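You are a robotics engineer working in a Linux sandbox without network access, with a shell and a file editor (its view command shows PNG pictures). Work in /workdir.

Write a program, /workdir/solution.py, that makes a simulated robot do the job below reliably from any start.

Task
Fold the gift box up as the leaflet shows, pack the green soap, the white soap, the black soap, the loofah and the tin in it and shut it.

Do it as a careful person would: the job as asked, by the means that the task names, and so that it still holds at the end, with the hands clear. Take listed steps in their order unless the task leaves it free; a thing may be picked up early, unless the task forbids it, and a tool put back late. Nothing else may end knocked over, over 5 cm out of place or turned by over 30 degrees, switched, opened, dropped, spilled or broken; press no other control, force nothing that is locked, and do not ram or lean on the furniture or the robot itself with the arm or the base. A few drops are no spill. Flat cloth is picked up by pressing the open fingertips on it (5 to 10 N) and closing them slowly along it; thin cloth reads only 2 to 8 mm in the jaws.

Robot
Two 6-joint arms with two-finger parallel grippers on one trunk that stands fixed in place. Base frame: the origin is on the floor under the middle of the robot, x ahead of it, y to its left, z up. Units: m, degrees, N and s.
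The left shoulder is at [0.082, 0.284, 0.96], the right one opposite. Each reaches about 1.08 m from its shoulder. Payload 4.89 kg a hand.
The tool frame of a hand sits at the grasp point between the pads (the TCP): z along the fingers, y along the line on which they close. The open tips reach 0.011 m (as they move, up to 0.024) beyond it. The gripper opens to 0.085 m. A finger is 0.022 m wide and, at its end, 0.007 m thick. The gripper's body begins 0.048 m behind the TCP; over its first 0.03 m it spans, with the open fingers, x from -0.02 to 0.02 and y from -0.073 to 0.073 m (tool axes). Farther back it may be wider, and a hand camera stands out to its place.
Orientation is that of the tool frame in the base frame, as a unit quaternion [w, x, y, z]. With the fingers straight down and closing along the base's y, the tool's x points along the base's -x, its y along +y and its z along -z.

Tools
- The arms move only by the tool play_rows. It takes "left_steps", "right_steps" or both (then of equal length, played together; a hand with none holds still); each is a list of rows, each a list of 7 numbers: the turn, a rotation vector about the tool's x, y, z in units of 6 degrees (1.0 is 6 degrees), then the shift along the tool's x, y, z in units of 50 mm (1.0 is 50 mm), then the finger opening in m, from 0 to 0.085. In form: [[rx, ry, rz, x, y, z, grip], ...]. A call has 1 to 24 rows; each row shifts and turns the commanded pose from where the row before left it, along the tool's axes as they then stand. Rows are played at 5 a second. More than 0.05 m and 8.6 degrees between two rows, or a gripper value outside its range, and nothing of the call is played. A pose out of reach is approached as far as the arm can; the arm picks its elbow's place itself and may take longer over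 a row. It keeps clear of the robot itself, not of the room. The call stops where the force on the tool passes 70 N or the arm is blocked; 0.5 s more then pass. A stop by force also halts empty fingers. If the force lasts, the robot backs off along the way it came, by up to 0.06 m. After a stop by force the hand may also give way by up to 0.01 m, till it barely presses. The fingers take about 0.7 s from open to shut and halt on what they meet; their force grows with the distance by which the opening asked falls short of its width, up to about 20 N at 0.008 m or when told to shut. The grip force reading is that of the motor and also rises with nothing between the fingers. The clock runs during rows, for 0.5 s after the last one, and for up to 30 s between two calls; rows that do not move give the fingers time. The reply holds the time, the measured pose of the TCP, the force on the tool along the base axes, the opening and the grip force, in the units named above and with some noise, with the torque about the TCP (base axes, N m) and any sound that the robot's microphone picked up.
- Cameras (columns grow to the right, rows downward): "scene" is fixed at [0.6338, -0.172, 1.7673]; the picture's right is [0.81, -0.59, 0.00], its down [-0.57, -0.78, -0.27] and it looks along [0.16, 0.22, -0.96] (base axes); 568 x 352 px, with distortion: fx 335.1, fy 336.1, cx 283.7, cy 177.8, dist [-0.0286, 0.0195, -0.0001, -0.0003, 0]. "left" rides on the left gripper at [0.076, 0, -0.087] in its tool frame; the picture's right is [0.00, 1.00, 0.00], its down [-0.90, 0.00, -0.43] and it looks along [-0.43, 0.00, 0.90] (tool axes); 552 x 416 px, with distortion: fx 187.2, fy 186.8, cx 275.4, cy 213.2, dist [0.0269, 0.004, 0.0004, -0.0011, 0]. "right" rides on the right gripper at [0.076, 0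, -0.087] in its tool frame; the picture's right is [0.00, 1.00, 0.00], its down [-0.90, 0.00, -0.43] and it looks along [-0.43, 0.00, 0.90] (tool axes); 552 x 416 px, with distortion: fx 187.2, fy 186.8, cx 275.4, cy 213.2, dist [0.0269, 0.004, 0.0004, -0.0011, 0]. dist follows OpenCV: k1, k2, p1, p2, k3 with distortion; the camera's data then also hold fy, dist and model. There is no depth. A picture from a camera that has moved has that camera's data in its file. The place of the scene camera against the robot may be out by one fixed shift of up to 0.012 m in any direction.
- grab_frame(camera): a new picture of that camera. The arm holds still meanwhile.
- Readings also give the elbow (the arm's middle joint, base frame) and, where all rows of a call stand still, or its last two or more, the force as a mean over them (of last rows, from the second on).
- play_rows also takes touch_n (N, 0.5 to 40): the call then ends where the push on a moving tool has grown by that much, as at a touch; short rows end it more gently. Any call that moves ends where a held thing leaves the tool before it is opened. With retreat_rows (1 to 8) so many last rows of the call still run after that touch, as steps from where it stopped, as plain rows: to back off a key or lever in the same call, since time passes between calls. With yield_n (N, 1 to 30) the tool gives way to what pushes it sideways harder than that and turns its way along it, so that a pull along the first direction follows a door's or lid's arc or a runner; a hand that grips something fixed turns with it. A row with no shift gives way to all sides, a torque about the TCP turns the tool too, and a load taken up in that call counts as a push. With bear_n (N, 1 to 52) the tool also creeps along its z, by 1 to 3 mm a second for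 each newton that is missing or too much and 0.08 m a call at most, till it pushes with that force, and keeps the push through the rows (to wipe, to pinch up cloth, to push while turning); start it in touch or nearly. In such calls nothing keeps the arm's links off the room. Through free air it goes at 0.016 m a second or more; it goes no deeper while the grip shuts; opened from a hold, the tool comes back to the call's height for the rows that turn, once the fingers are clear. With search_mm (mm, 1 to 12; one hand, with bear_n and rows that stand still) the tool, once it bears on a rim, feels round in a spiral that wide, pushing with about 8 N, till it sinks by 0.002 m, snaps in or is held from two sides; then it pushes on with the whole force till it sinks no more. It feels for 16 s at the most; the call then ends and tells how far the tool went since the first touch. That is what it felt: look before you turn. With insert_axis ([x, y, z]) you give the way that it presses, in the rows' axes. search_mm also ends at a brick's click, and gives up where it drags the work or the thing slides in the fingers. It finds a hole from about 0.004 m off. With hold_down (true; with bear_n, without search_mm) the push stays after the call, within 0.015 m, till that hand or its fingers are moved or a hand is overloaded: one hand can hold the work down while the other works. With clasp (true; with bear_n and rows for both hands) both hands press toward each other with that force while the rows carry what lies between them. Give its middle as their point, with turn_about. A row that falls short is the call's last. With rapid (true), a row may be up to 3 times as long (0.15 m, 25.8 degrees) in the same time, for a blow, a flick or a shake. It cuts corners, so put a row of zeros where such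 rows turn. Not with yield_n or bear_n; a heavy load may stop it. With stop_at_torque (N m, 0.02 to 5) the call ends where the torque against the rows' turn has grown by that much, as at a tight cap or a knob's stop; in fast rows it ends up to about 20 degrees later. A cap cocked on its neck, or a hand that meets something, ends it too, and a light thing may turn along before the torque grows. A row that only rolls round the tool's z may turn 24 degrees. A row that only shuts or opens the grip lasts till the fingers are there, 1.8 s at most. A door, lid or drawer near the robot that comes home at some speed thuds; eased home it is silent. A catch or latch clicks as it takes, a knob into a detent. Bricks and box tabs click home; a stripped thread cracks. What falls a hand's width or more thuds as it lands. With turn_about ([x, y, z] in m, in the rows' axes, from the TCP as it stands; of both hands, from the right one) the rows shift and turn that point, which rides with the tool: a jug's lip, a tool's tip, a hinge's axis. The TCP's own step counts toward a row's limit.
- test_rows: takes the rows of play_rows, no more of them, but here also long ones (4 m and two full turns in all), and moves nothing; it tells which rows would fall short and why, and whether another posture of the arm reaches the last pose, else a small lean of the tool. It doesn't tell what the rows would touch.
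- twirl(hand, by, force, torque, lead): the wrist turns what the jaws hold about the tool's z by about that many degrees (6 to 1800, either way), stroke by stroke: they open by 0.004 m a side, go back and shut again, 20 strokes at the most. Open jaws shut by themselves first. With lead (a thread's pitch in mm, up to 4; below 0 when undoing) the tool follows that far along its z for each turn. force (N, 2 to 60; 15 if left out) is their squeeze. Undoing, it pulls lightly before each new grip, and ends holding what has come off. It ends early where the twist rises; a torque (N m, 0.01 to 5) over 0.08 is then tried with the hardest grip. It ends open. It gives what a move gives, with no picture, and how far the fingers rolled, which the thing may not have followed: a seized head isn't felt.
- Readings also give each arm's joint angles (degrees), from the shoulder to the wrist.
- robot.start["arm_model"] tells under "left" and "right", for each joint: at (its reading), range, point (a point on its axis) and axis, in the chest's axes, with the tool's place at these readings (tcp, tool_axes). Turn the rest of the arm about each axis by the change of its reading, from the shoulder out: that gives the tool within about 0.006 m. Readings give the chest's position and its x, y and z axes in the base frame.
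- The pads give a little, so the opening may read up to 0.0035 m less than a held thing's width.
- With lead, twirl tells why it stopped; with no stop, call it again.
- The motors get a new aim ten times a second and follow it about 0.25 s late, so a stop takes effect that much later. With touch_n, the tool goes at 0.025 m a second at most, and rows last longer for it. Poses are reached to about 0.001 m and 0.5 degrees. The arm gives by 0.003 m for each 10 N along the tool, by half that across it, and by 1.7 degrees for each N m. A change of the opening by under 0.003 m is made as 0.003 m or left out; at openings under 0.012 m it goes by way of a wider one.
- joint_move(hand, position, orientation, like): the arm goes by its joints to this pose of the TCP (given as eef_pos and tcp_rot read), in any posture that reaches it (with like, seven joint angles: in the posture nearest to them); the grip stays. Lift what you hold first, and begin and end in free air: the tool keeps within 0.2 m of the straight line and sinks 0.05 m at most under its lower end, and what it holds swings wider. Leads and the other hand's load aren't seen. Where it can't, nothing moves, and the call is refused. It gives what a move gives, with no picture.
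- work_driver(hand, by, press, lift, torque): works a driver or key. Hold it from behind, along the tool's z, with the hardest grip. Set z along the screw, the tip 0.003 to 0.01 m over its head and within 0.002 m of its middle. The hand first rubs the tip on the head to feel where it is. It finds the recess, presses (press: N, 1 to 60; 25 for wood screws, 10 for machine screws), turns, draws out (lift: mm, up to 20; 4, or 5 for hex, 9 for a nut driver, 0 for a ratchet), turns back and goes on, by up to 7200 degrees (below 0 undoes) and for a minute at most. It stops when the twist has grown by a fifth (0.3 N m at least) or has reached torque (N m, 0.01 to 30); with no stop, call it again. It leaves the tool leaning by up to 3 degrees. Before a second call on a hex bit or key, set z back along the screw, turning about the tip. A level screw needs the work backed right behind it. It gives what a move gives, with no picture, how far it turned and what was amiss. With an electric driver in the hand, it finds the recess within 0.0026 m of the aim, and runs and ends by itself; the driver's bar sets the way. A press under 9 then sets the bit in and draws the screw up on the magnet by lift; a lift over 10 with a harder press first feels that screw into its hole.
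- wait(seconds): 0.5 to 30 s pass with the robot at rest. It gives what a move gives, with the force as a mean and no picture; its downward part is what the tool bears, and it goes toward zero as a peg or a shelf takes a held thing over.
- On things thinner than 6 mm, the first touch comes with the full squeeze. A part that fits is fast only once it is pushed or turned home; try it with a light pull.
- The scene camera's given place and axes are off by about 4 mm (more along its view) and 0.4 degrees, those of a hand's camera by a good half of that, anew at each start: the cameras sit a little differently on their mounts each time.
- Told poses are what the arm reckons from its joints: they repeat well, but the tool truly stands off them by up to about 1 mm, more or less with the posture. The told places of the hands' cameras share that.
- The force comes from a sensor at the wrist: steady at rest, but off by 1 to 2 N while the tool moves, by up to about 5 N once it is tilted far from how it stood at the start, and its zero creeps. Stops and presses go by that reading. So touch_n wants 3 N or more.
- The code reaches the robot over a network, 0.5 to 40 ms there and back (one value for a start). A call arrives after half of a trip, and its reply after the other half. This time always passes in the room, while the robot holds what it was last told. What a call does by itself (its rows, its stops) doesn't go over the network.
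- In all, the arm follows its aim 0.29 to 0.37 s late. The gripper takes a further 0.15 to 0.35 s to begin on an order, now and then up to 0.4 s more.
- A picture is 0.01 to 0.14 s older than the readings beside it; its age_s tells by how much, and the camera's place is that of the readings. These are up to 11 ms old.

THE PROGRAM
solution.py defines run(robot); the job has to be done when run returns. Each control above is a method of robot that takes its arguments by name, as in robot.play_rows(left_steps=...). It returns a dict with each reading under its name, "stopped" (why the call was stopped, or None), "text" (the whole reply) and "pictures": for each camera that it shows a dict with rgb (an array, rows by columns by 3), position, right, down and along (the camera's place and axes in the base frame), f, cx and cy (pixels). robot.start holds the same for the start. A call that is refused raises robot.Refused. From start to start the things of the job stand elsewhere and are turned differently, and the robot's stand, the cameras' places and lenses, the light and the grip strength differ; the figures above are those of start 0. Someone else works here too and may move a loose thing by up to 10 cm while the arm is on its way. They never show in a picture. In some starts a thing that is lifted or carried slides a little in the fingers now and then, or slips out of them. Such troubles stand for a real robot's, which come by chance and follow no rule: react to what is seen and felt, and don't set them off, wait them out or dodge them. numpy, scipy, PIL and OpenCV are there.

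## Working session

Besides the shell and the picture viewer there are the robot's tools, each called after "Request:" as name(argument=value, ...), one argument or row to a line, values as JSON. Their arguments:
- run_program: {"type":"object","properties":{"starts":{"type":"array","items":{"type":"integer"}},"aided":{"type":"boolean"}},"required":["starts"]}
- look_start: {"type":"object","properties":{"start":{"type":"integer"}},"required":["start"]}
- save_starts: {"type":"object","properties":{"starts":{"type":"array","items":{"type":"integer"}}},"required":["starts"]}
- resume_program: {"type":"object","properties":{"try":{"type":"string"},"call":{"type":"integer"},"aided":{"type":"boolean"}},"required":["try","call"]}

Start 0 reads:
time_s: 0.0
left_eef_pos: [0.5358, 0.3608, 1.0127]
left_tcp_rot: [-0.001, 0.001, 1.0, 0.0]
left_contact_force: [0.0, 0.0, 0.0]
left_moment: [0.0, 0.0, 0.0]
left_grip_width: 0.0851
left_grasp_force: 0.1
left_joint angles: [-9.2, -1.2, 0.0, 110.7, 109.3, 90.0, -9.3]
left_elbow: [0.052, 0.4122, 1.3851]
right_eef_pos: [0.543, -0.1389, 1.0887]
right_tcp_rot: [0.0, 0.001, 1.0, 0.001]
right_contact_force: [0.0, 0.0, 0.0]
right_moment: [0.0, 0.0, 0.0]
right_grip_width: 0.0851
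right_grasp_force: 0.0
right_joint angles: [16.3, 7.3, 0.0, 90.2, 97.5, 90.0, 16.4]
right_elbow: [0.1088, -0.3981, 1.3819]
chest position: [0.0, 0.0, 0.9601]
chest axes: [[1.0, -0.0004, 0.0], [0.0004, 1.0, 0.0], [0.0, 0.0, 1.0]]
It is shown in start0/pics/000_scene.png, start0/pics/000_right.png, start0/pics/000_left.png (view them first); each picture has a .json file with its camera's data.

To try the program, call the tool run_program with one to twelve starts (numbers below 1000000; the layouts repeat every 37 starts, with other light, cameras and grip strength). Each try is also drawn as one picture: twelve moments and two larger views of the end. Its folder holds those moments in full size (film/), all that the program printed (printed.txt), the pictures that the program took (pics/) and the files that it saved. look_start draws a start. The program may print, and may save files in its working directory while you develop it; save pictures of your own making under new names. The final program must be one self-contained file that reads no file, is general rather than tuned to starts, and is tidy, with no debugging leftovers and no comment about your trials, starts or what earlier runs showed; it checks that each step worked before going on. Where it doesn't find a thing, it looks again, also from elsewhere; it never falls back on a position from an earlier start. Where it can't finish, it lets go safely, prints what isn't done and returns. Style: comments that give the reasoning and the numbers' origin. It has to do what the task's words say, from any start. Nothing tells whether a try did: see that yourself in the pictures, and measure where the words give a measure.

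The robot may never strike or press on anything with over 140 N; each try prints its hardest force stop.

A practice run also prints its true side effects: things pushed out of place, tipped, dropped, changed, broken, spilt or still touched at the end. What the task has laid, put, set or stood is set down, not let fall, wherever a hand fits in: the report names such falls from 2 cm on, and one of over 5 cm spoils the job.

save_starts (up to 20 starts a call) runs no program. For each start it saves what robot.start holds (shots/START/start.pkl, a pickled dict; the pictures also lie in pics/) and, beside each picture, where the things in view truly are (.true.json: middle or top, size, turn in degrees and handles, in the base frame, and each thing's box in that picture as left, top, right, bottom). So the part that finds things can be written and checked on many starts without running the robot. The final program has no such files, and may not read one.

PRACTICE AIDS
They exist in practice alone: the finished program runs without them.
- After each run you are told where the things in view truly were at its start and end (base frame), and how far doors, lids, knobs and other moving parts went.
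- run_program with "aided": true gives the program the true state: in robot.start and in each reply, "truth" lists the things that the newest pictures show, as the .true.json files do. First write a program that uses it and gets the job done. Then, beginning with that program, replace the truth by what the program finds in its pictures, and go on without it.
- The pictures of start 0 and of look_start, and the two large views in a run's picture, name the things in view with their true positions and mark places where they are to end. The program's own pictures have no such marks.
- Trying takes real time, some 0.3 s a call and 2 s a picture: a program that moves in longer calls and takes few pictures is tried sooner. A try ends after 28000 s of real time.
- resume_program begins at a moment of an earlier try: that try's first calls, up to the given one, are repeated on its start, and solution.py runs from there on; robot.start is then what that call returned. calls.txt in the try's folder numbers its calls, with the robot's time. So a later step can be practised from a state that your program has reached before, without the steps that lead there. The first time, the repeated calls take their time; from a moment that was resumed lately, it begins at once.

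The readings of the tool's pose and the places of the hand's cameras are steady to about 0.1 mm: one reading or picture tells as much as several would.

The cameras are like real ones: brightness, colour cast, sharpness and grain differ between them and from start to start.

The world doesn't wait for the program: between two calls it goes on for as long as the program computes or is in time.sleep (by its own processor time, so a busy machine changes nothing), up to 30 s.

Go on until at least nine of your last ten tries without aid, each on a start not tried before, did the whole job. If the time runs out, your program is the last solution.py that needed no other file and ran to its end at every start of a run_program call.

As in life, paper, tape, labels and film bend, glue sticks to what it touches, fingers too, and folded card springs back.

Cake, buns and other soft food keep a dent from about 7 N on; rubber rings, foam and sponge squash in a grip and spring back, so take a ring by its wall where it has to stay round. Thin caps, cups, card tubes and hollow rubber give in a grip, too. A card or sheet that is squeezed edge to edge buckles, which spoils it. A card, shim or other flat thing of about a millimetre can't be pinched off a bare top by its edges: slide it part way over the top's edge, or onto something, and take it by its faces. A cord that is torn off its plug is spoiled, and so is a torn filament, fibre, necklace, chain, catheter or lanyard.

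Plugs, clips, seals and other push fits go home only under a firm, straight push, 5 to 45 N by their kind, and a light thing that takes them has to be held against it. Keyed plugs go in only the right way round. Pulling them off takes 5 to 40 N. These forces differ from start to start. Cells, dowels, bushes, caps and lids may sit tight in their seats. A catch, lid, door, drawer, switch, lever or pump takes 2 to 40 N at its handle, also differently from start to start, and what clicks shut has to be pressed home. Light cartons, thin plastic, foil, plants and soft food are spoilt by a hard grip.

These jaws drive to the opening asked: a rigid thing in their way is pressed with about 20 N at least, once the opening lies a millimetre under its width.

```bash
cd /workdir; ls -laR . | head -50; cat start0/pics/*.json; nproc; free -g
```

```text
.:
total 16
drwxr-xr-x  4 agent agent 4096 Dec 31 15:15 .
drwxr-xr-x 22 root  root  4096 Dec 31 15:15 ..
drwxr-xr-x  2 agent agent 4096 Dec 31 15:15 pics
drwxr-xr-x  3 agent agent 4096 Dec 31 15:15 start0

./pics:
total 8
drwxr-xr-x 2 agent agent 4096 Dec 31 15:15 .
drwxr-xr-x 4 agent agent 4096 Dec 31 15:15 ..

./start0:
total 12
drwxr-xr-x 3 agent agent 4096 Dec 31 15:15 .
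drwxr-xr-x 4 agent agent 4096 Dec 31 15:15 ..
drwxr-xr-x 2 agent agent 4096 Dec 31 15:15 pics

./start0/pics:
total 916
drwxr-xr-x 2 agent agent   4096 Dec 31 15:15 .
drwxr-xr-x 3 agent agent   4096 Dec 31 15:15 ..
-rw-r--r-- 1 agent agent    274 Jan  1  1970 000_left.json
-rw-r--r-- 1 agent agent 307788 Jan  1  1970 000_left.png
-rw-r--r-- 1 agent agent    275 Jan  1  1970 000_right.json
-rw-r--r-- 1 agent agent 322008 Jan  1  1970 000_right.png
-rw-r--r-- 1 agent agent    278 Jan  1  1970 000_scene.json
-rw-r--r-- 1 agent agent 281274 Jan  1  1970 000_scene.png
{"position": [0.4603, 0.3611, 1.0992], "right": [0.0021, 1.0, -0.0017], "down": [0.9031, -0.0012, 0.4294], "along": [0.4293, -0.0025, -0.9031], "f": 187.2, "cx": 275.4, "cy": 213.2, "fy": 186.8, "dist": [0.0269, 0.004, 0.0004, -0.0011, 0], "model": "radial", "age_s": 0.027}{"position": [0.4679, -0.1393, 1.1765], "right": [0.0016, 1.0, -0.0004], "down": [0.9021, -0.0013, 0.4315], "along": [0.4315, -0.0009, -0.9021], "f": 187.2, "cx": 275.4, "cy": 213.2, "fy": 186.8, "dist": [0.0269, 0.004, 0.0004, -0.0011, 0], "model": "radial", "age_s": 0.038}{"position": [0.6338, -0.172, 1.7673], "right": [0.8097, -0.5869, 0.0], "down": [-0.5653, -0.7799, -0.2688], "along": [0.1577, 0.2176, -0.9632], "f": 335.1, "cx": 283.7, "cy": 177.8, "fy": 336.1, "dist": [-0.0286, 0.0195, -0.0001, -0.0003, 0], "model": "radial", "age_s": 0.031}2
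               total        used        free      shared  buff/cache   available
Mem:               3           0           3           0           0           3
Swap:              0           0           0
```

View /workdir/start0/pics/000_scene.png

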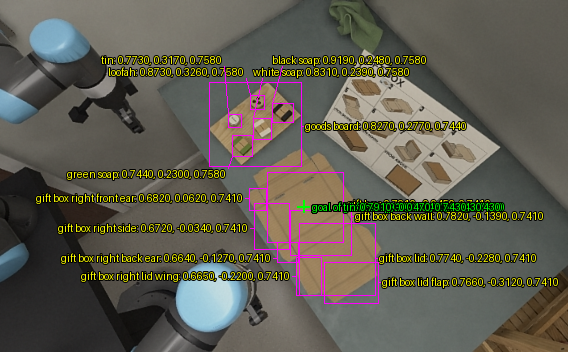

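View /workdir/start0/pics/000_right.png

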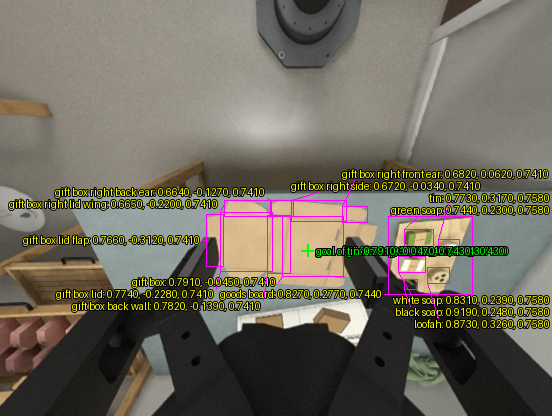

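View /workdir/start0/pics/000_left.png

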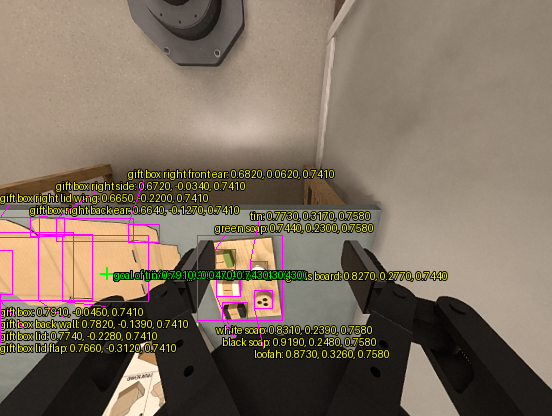

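Request:
save_starts(
  starts=[0,1,2,3,4,5,6,7,8,9,10,11,12,13,14,15,16,17,18,19],
)

```text
shots/0: start.pkl, pics/000_scene.true.json, pics/000_right.true.json, pics/000_left.true.json
shots/1: start.pkl, pics/000_scene.true.json, pics/000_right.true.json, pics/000_left.true.json
shots/2: start.pkl, pics/000_scene.true.json, pics/000_right.true.json, pics/000_left.true.json
shots/3: start.pkl, pics/000_scene.true.json, pics/000_right.true.json, pics/000_left.true.json
shots/4: start.pkl, pics/000_scene.true.json, pics/000_right.true.json, pics/000_left.true.json
shots/5: start.pkl, pics/000_scene.true.json, pics/000_right.true.json, pics/000_left.true.json
shots/6: start.pkl, pics/000_scene.true.json, pics/000_right.true.json, pics/000_left.true.json
shots/7: start.pkl, pics/000_scene.true.json, pics/000_right.true.json, pics/000_left.true.json
shots/8: start.pkl, pics/000_scene.true.json, pics/000_right.true.json, pics/000_left.true.json
shots/9: start.pkl, pics/000_scene.true.json, pics/000_right.true.json, pics/000_left.true.json
shots/10: start.pkl, pics/000_scene.true.json, pics/000_right.true.json, pics/000_left.true.json
shots/11: start.pkl, pics/000_scene.true.json, pics/000_right.true.json, pics/000_left.true.json
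shots/12: start.pkl, pics/000_scene.true.json, pics/000_right.true.json, pics/000_left.true.json
shots/13: start.pkl, pics/000_scene.true.json, pics/000_right.true.json, pics/000_left.true.json
shots/14: start.pkl, pics/000_scene.true.json, pics/000_right.true.json, pics/000_left.true.json
shots/15: start.pkl, pics/000_scene.true.json, pics/000_right.true.json, pics/000_left.true.json
shots/16: start.pkl, pics/000_scene.true.json, pics/000_right.true.json, pics/000_left.true.json
shots/17: start.pkl, pics/000_scene.true.json, pics/000_right.true.json, pics/000_left.true.json
shots/18: start.pkl, pics/000_scene.true.json, pics/000_right.true.json, pics/000_left.true.json
shots/19: start.pkl, pics/000_scene.true.json, pics/000_right.true.json, pics/000_left.true.json
```

```bash
cd /workdir; ls -R shots | head -40; cat shots/0/pics/*scene*.true.json; python3 -c "
import pickle
d=pickle.load(open('shots/0/start.pkl','rb'))
for k,v in d.items():
    if k!='pictures': print(k,v)
"
```

```text
shots:
0
1
10
11
12
13
14
15
16
17
18
19
2
3
4
5
6
7
8
9

shots/0:
pics
start.pkl

shots/0/pics:
000_left.json
000_left.png
000_left.true.json
000_right.json
000_right.png
000_right.true.json
000_scene.json
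000_scene.png
000_scene.true.json

shots/1:
pics
start.pkl
{"time_s": 0.0, "things": [{"name": "gift box", "centre": [0.791, -0.045, 0.741], "size": [0.193, 0.143, 0.003], "yaw": 175.0, "tilt": 0, "foot_top_z": [0.74, 0.743], "box": [267, 172, 343, 242]}, {"name": "green soap", "centre": [0.744, 0.23, 0.758], "size": [0.056, 0.04, 0.018], "yaw": -80.0, "tilt": 0, "foot_top_z": [0.749, 0.767], "box": [232, 135, 252, 156]}, {"name": "gift box inside", "top": [0.791, -0.047, 0.743], "size": [0.166, 0.106], "yaw": 175.0}, {"name": "white soap", "centre": [0.831, 0.239, 0.758], "size": [0.056, 0.04, 0.018], "yaw": -91.0, "tilt": 0, "foot_top_z": [0.749, 0.767], "box": [253, 118, 271, 139]}, {"name": "black soap", "centre": [0.919, 0.248, 0.758], "size": [0.056, 0.04, 0.018], "yaw": -79.0, "tilt": 0, "foot_top_z": [0.749, 0.767], "box": [272, 103, 293, 122]}, {"name": "loofah", "centre": [0.873, 0.326, 0.758], "size": [0.046, 0.046, 0.019], "yaw": -84.0, "tilt": 0, "foot_top_z": [0.749, 0.768], "box": [250, 95, 264, 109]}, {"name": "tin", "centre": [0.773, 0.317, 0.758], "size": [0.039, 0.039, 0.018], "yaw": -84.0, "tilt": 0, "foot_top_z": [0.749, 0.767], "box": [228, 114, 241, 127]}, {"name": "gift box right back ear", "centre": [0.664, -0.127, 0.741], "handles": [[0.666, -0.147, 0.741]], "moves": "turns", "axis": [-1.0, 0.1, 0.0], "pivot": [0.665, -0.102, 0.741], "now": 0.0, "shut_open": [90.0, 0.0], "box": [277, 242, 298, 262]}, {"name": "gift box right lid wing", "centre": [0.665, -0.22, 0.741], "handles": [[0.652, -0.229, 0.741]], "moves": "turns", "axis": [0.1, 1.0, 0.0], "pivot": [0.682, -0.219, 0.741], "now": 0.0, "shut_open": [90.0, 0.0], "box": [296, 257, 321, 295]}, {"name": "gift box right side", "centre": [0.672, -0.034, 0.741], "moves": "turns", "axis": [0.1, 1.0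, 0.0], "pivot": [0.695, -0.036, 0.741], "now": 0.0, "shut_open": [90.0, 0.0], "box": [254, 203, 289, 249]}, {"name": "goods board", "centre": [0.827, 0.277, 0.744], "size": [0.17, 0.26, 0.009], "yaw": -84.0, "tilt": 0, "foot_top_z": [0.74, 0.749], "box": [209, 82, 301, 166]}, {"name": "gift box back wall", "centre": [0.782, -0.139, 0.741], "moves": "turns", "axis": [-1.0, 0.1, 0.0], "pivot": [0.784, -0.117, 0.741], "now": -0.0, "shut_open": [90.0, 0.0], "box": [290, 210, 351, 255]}, {"name": "gift box right front ear", "centre": [0.682, 0.062, 0.741], "handles": [[0.688, 0.084, 0.741]], "moves": "turns", "axis": [1.0, -0.1, 0.0], "pivot": [0.678, 0.034, 0.741], "now": -0.0, "shut_open": [90.0, 0.0], "box": [249, 188, 266, 210]}, {"name": "gift box lid", "centre": [0.774, -0.228, 0.741], "moves": "turns", "axis": [-1.0, 0.1, 0.0], "pivot": [0.78, -0.161, 0.741], "now": 0.0, "shut_open": [90.0, 0.0], "box": [299, 223, 375, 295]}, {"name": "gift box lid flap", "centre": [0.766, -0.312, 0.741], "handles": [[0.765, -0.323, 0.741]], "moves": "turns", "axis": [-1.0, 0.1, 0.0], "pivot": [0.767, -0.294, 0.741], "now": 0.0, "shut_open": [90.0, 0.0], "box": [324, 262, 378, 303]}]}stopped None
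text time_s: 0.0
left_eef_pos: [0.5358, 0.3608, 1.0127]
left_tcp_rot: [-0.001, 0.001, 1.0, 0.0]
left_contact_force: [0.0, 0.0, 0.0]
left_moment: [0.0, 0.0, 0.0]
left_grip_width: 0.0851
left_grasp_force: 0.1
left_joint angles: [-9.2, -1.2, 0.0, 110.7, 109.3, 90.0, -9.3]
left_elbow: [0.052, 0.4122, 1.3851]
right_eef_pos: [0.543, -0.1389, 1.0887]
right_tcp_rot: [0.0, 0.001, 1.0, 0.001]
right_contact_force: [0.0, 0.0, 0.0]
right_moment: [0.0, 0.0, 0.0]
right_grip_width: 0.0851
right_grasp_force: 0.0
right_joint angles: [16.3, 7.3, 0.0, 90.2, 97.5, 90.0, 16.4]
right_elbow: [0.1088, -0.3981, 1.3819]
chest position: [0.0, 0.0, 0.9601]
chest axes: [[1.0, -0.0004, 0.0], [0.0004, 1.0, 0.0], [0.0, 0.0, 1.0]]
time_s 0.0
left_eef_pos [0.5358, 0.3608, 1.0127]
left_tcp_rot [-0.001, 0.001, 1.0, 0.0]
left_contact_force [0.0, 0.0, 0.0]
left_moment [0.0, 0.0, 0.0]
left_grip_width 0.0851
left_grasp_force 0.1
left_joint angles [-9.2, -1.2, 0.0, 110.7, 109.3, 90.0, -9.3]
left_elbow [0.052, 0.4122, 1.3851]
right_eef_pos [0.543, -0.1389, 1.0887]
right_tcp_rot [0.0, 0.001, 1.0, 0.001]
right_contact_force [0.0, 0.0, 0.0]
right_moment [0.0, 0.0, 0.0]
right_grip_width 0.0851
right_grasp_force 0.0
right_joint angles [16.3, 7.3, 0.0, 90.2, 97.5, 90.0, 16.4]
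right_elbow [0.1088, -0.3981, 1.3819]
chest position [0.0, 0.0, 0.9601]
chest axes [[1.0, -0.0004, 0.0], [0.0004, 1.0, 0.0], [0.0, 0.0, 1.0]]
arm_model {'left': {'at': [-9.2, -1.24, 0.0, 110.66, 109.33, 89.98, -9.29], 'range': [[-170.0, 170.0], [-95.0, 112.0], [0.0, 0.0], [2.0, 164.0], [-66.0, 273.0], [-170.0, 170.0], [-175.0, 175.0]], 'point': [[0.06, 0.42, 0.0], [0.0821, 0.2838, 0.0], [0.0821, 0.2838, 0.0], [0.052, 0.4116, 0.4249], [0.417, 0.4707, 0.2946], [0.4373, 0.3454, 0.2946], [0.5358, 0.3613, 0.1944]], 'axis': [[0.0, 0.0, -1.0], [-0.1599, 0.9871, 0.0], [0.0, 0.0, 0.0], [-0.1599, 0.9871, 0.0], [0.1599, -0.9871, 0.0], [0.9871, 0.1599, -0.0016], [0.0015, 0.0006, 1.0]], 'slides': [False, False, False, False, False, False, False], 'tcp': [0.5356, 0.3612, 0.0524], 'tool_axes': [[-1.0, 0.0016, 0.0015], [0.0016, 1.0, -0.0006], [-0.0015, -0.0006, -1.0]]}, 'right': {'at': [16.33, 7.27, 0.0, 90.19, 97.52, 89.95, 16.39], 'range': [[-170.0, 170.0], [-95.0, 112.0], [0.0, 0.0], [2.0, 164.0], [-66.0, 273.0], [-170.0, 170.0], [-175.0, 175.0]], 'point': [[0.06, -0.42, 0.0], [0.0212, -0.2876, 0.0], [0.0212, -0.2876, 0.0], [0.1097, -0.3982, 0.4216], [0.4827, -0.2888, 0.3707], [0.4469, -0.167, 0.3707], [0.543, -0.1387, 0.2707]], 'axis': [[0.0, 0.0, 1.0], [-0.2812, 0.9596, 0.0], [0.0, 0.0, 0.0], [-0.2812, 0.9596, 0.0], [0.2812, -0.9596, 0.0], [-0.9596, -0.2812, -0.0009], [0.0006, 0.001, -1.0]], 'slides': [False, False, False, False, False, False, False], 'tcp': [0.5431, -0.1386, 0.1287], 'tool_axes': [[-1.0, 0.001, -0.0006], [0.001, 1.0, 0.001], [0.0006, 0.001, -1.0]]}}
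```

Request:
save_starts(
  starts=[20,21,22,23,24,25,26,27,28,29,30,31,32,33,34,35,36],
)

```text
shots/20: start.pkl, pics/000_scene.true.json, pics/000_right.true.json, pics/000_left.true.json
shots/21: start.pkl, pics/000_scene.true.json, pics/000_right.true.json, pics/000_left.true.json
shots/22: start.pkl, pics/000_scene.true.json, pics/000_right.true.json, pics/000_left.true.json
shots/23: start.pkl, pics/000_scene.true.json, pics/000_right.true.json, pics/000_left.true.json
shots/24: start.pkl, pics/000_scene.true.json, pics/000_right.true.json, pics/000_left.true.json
shots/25: start.pkl, pics/000_scene.true.json, pics/000_right.true.json, pics/000_left.true.json
shots/26: start.pkl, pics/000_scene.true.json, pics/000_right.true.json, pics/000_left.true.json
shots/27: start.pkl, pics/000_scene.true.json, pics/000_right.true.json, pics/000_left.true.json
shots/28: start.pkl, pics/000_scene.true.json, pics/000_right.true.json, pics/000_left.true.json
shots/29: start.pkl, pics/000_scene.true.json, pics/000_right.true.json, pics/000_left.true.json
shots/30: start.pkl, pics/000_scene.true.json, pics/000_right.true.json, pics/000_left.true.json
shots/31: start.pkl, pics/000_scene.true.json, pics/000_right.true.json, pics/000_left.true.json
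shots/32: start.pkl, pics/000_scene.true.json, pics/000_right.true.json, pics/000_left.true.json
shots/33: start.pkl, pics/000_scene.true.json, pics/000_right.true.json, pics/000_left.true.json
shots/34: start.pkl, pics/000_scene.true.json, pics/000_right.true.json, pics/000_left.true.json
shots/35: start.pkl, pics/000_scene.true.json, pics/000_right.true.json, pics/000_left.true.json
shots/36: start.pkl, pics/000_scene.true.json, pics/000_right.true.json, pics/000_left.true.json
```

```bash
cd /workdir; python3 -c "
from PIL import Image
im=Image.open('shots/0/pics/000_scene.png'); im.resize((568*3,352*3),Image.LANCZOS).save('pics/s0.png')
W=Image.new('RGB',(568*3,352*4))
for i in range(12):
    W.paste(Image.open(f'shots/{i}/pics/000_scene.png'),(568*(i%3),352*(i//3)))
W.save('pics/m0.png')
"
```

```text
(no output)
```

View /workdir/pics/s0.png

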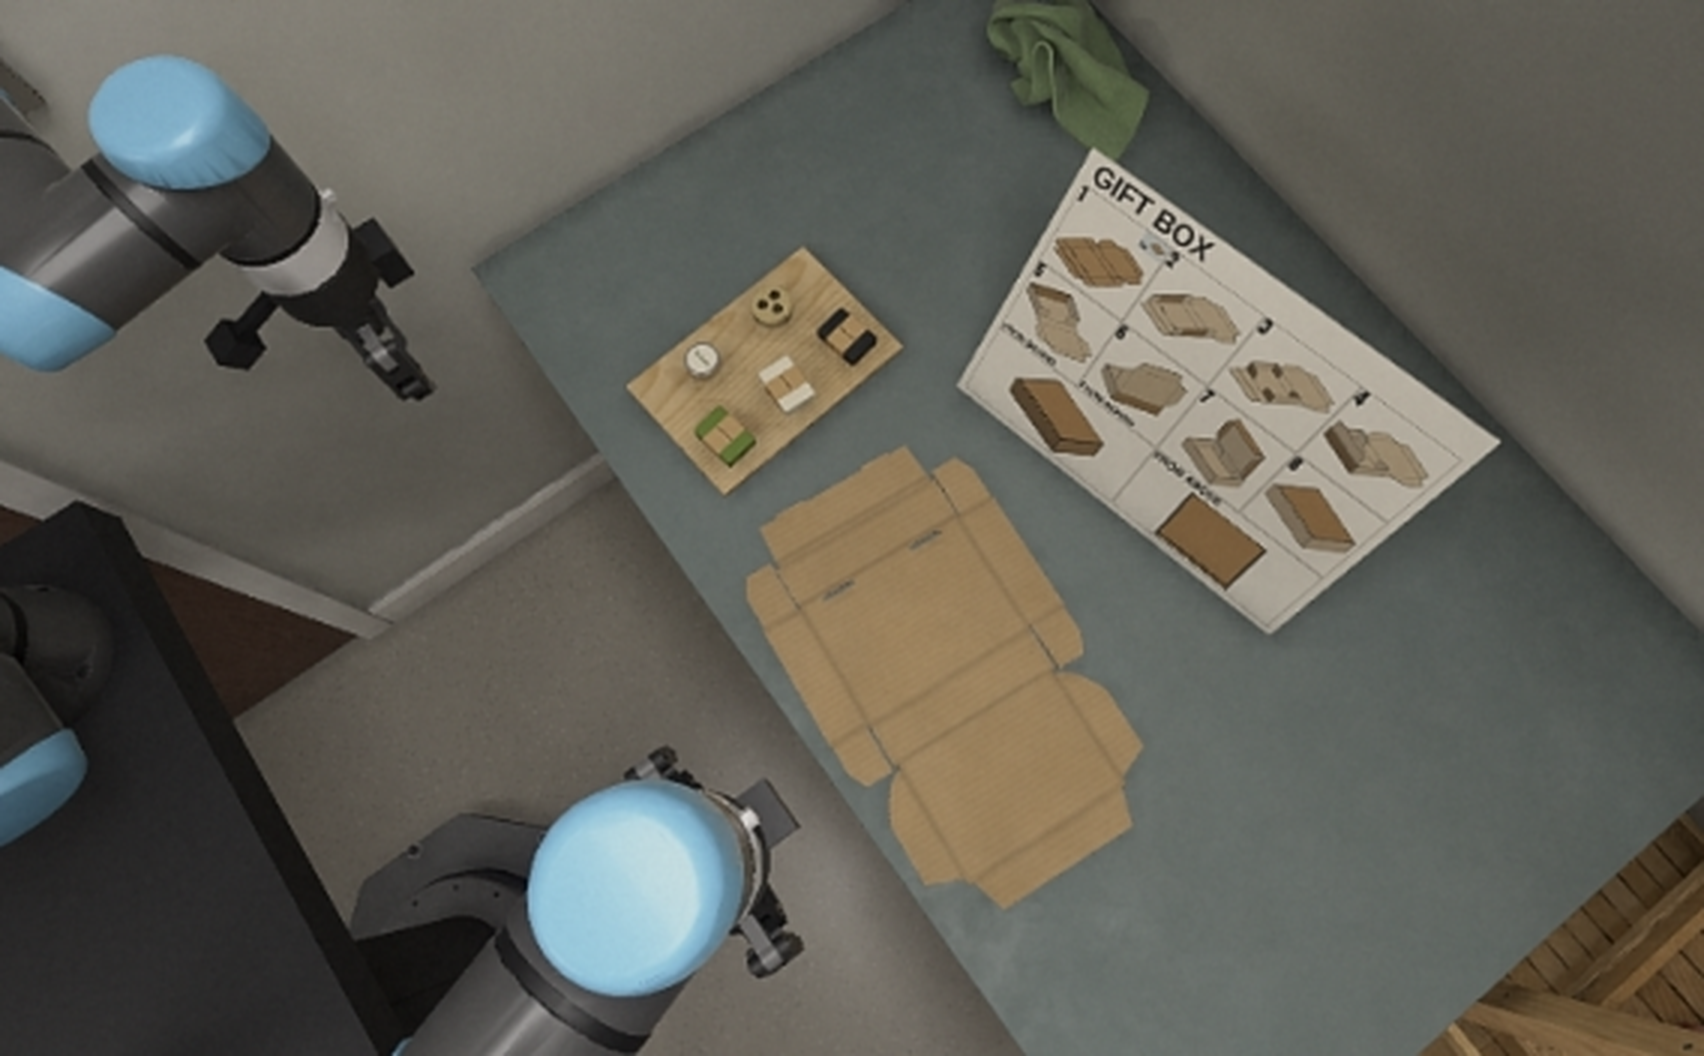

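View /workdir/pics/m0.png

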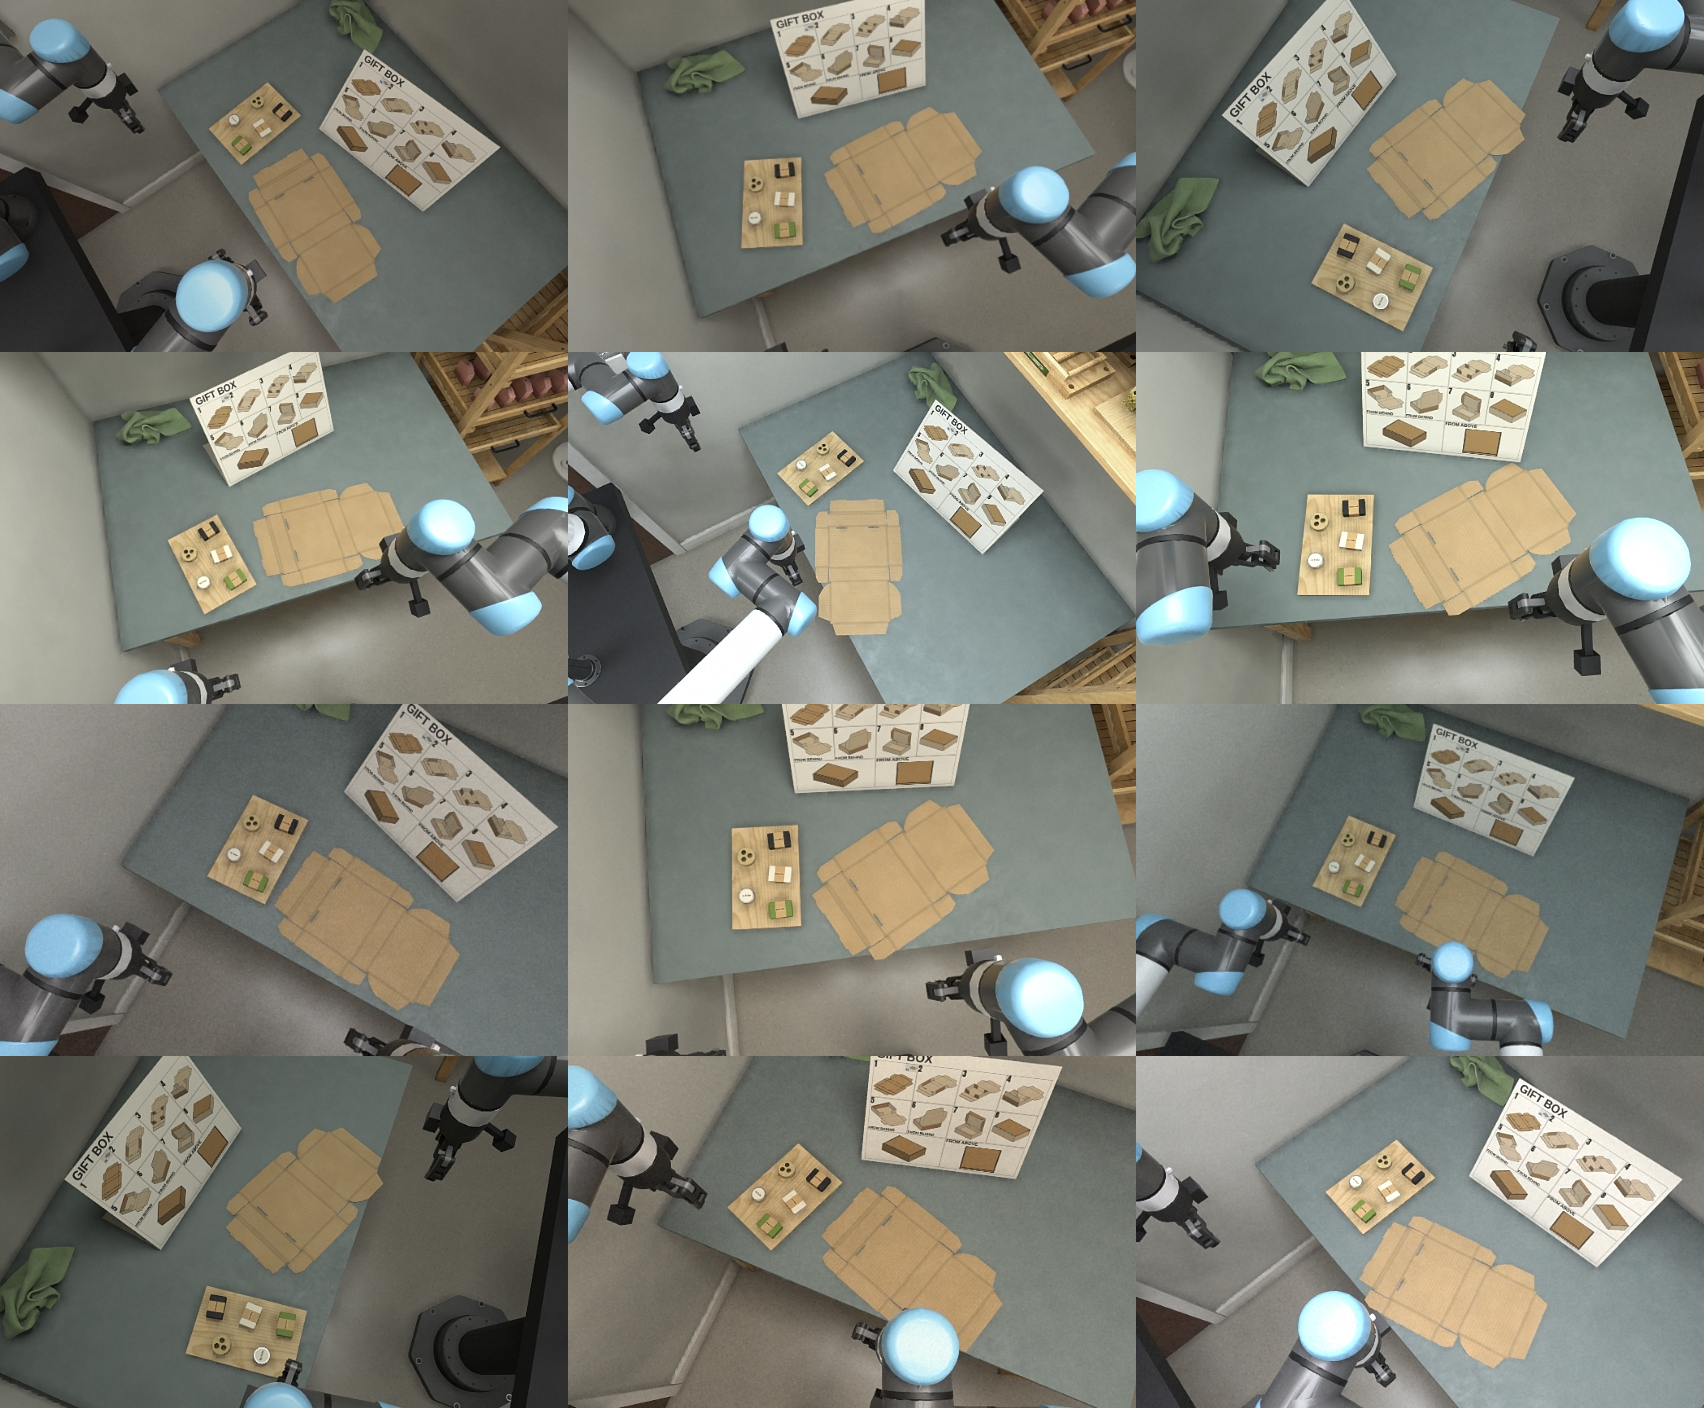

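```bash
cd /workdir; cat > tab.py <<'E'
import json,glob,pickle
names=set()
for s in range(37):
    T={}
    for f in glob.glob(f'shots/{s}/pics/*.true.json'):
        for t in json.load(open(f))['things']:
            T[t['name']]=t
    names|=set(T)
    d=pickle.load(open(f'shots/{s}/start.pkl','rb'))
    b=T['gift box']
    g=T['goods board']
    print(s,b['centre'],b['size'],b['yaw'],'board',g['centre'][:2],g['yaw'],'chest',d['chest position'],T['green soap']['size'],T['tin']['size'][0],T['loofah']['size'][0], d['left_eef_pos'],d['right_eef_pos'])
print(names)
E
python3 tab.py
```

```text
0 [0.791, -0.045, 0.741] [0.193, 0.143, 0.003] 175.0 board [0.827, 0.277] -84.0 chest [0.0, 0.0, 0.9601] [0.056, 0.04, 0.018] 0.039 0.046 [0.5358, 0.3608, 1.0127] [0.543, -0.1389, 1.0887]Traceback (most recent call last):
  File "/workdir/tab.py", line 11, in <module>
    g=T['goods board']
      ~^^^^^^^^^^^^^^^
KeyError: 'goods board'
```

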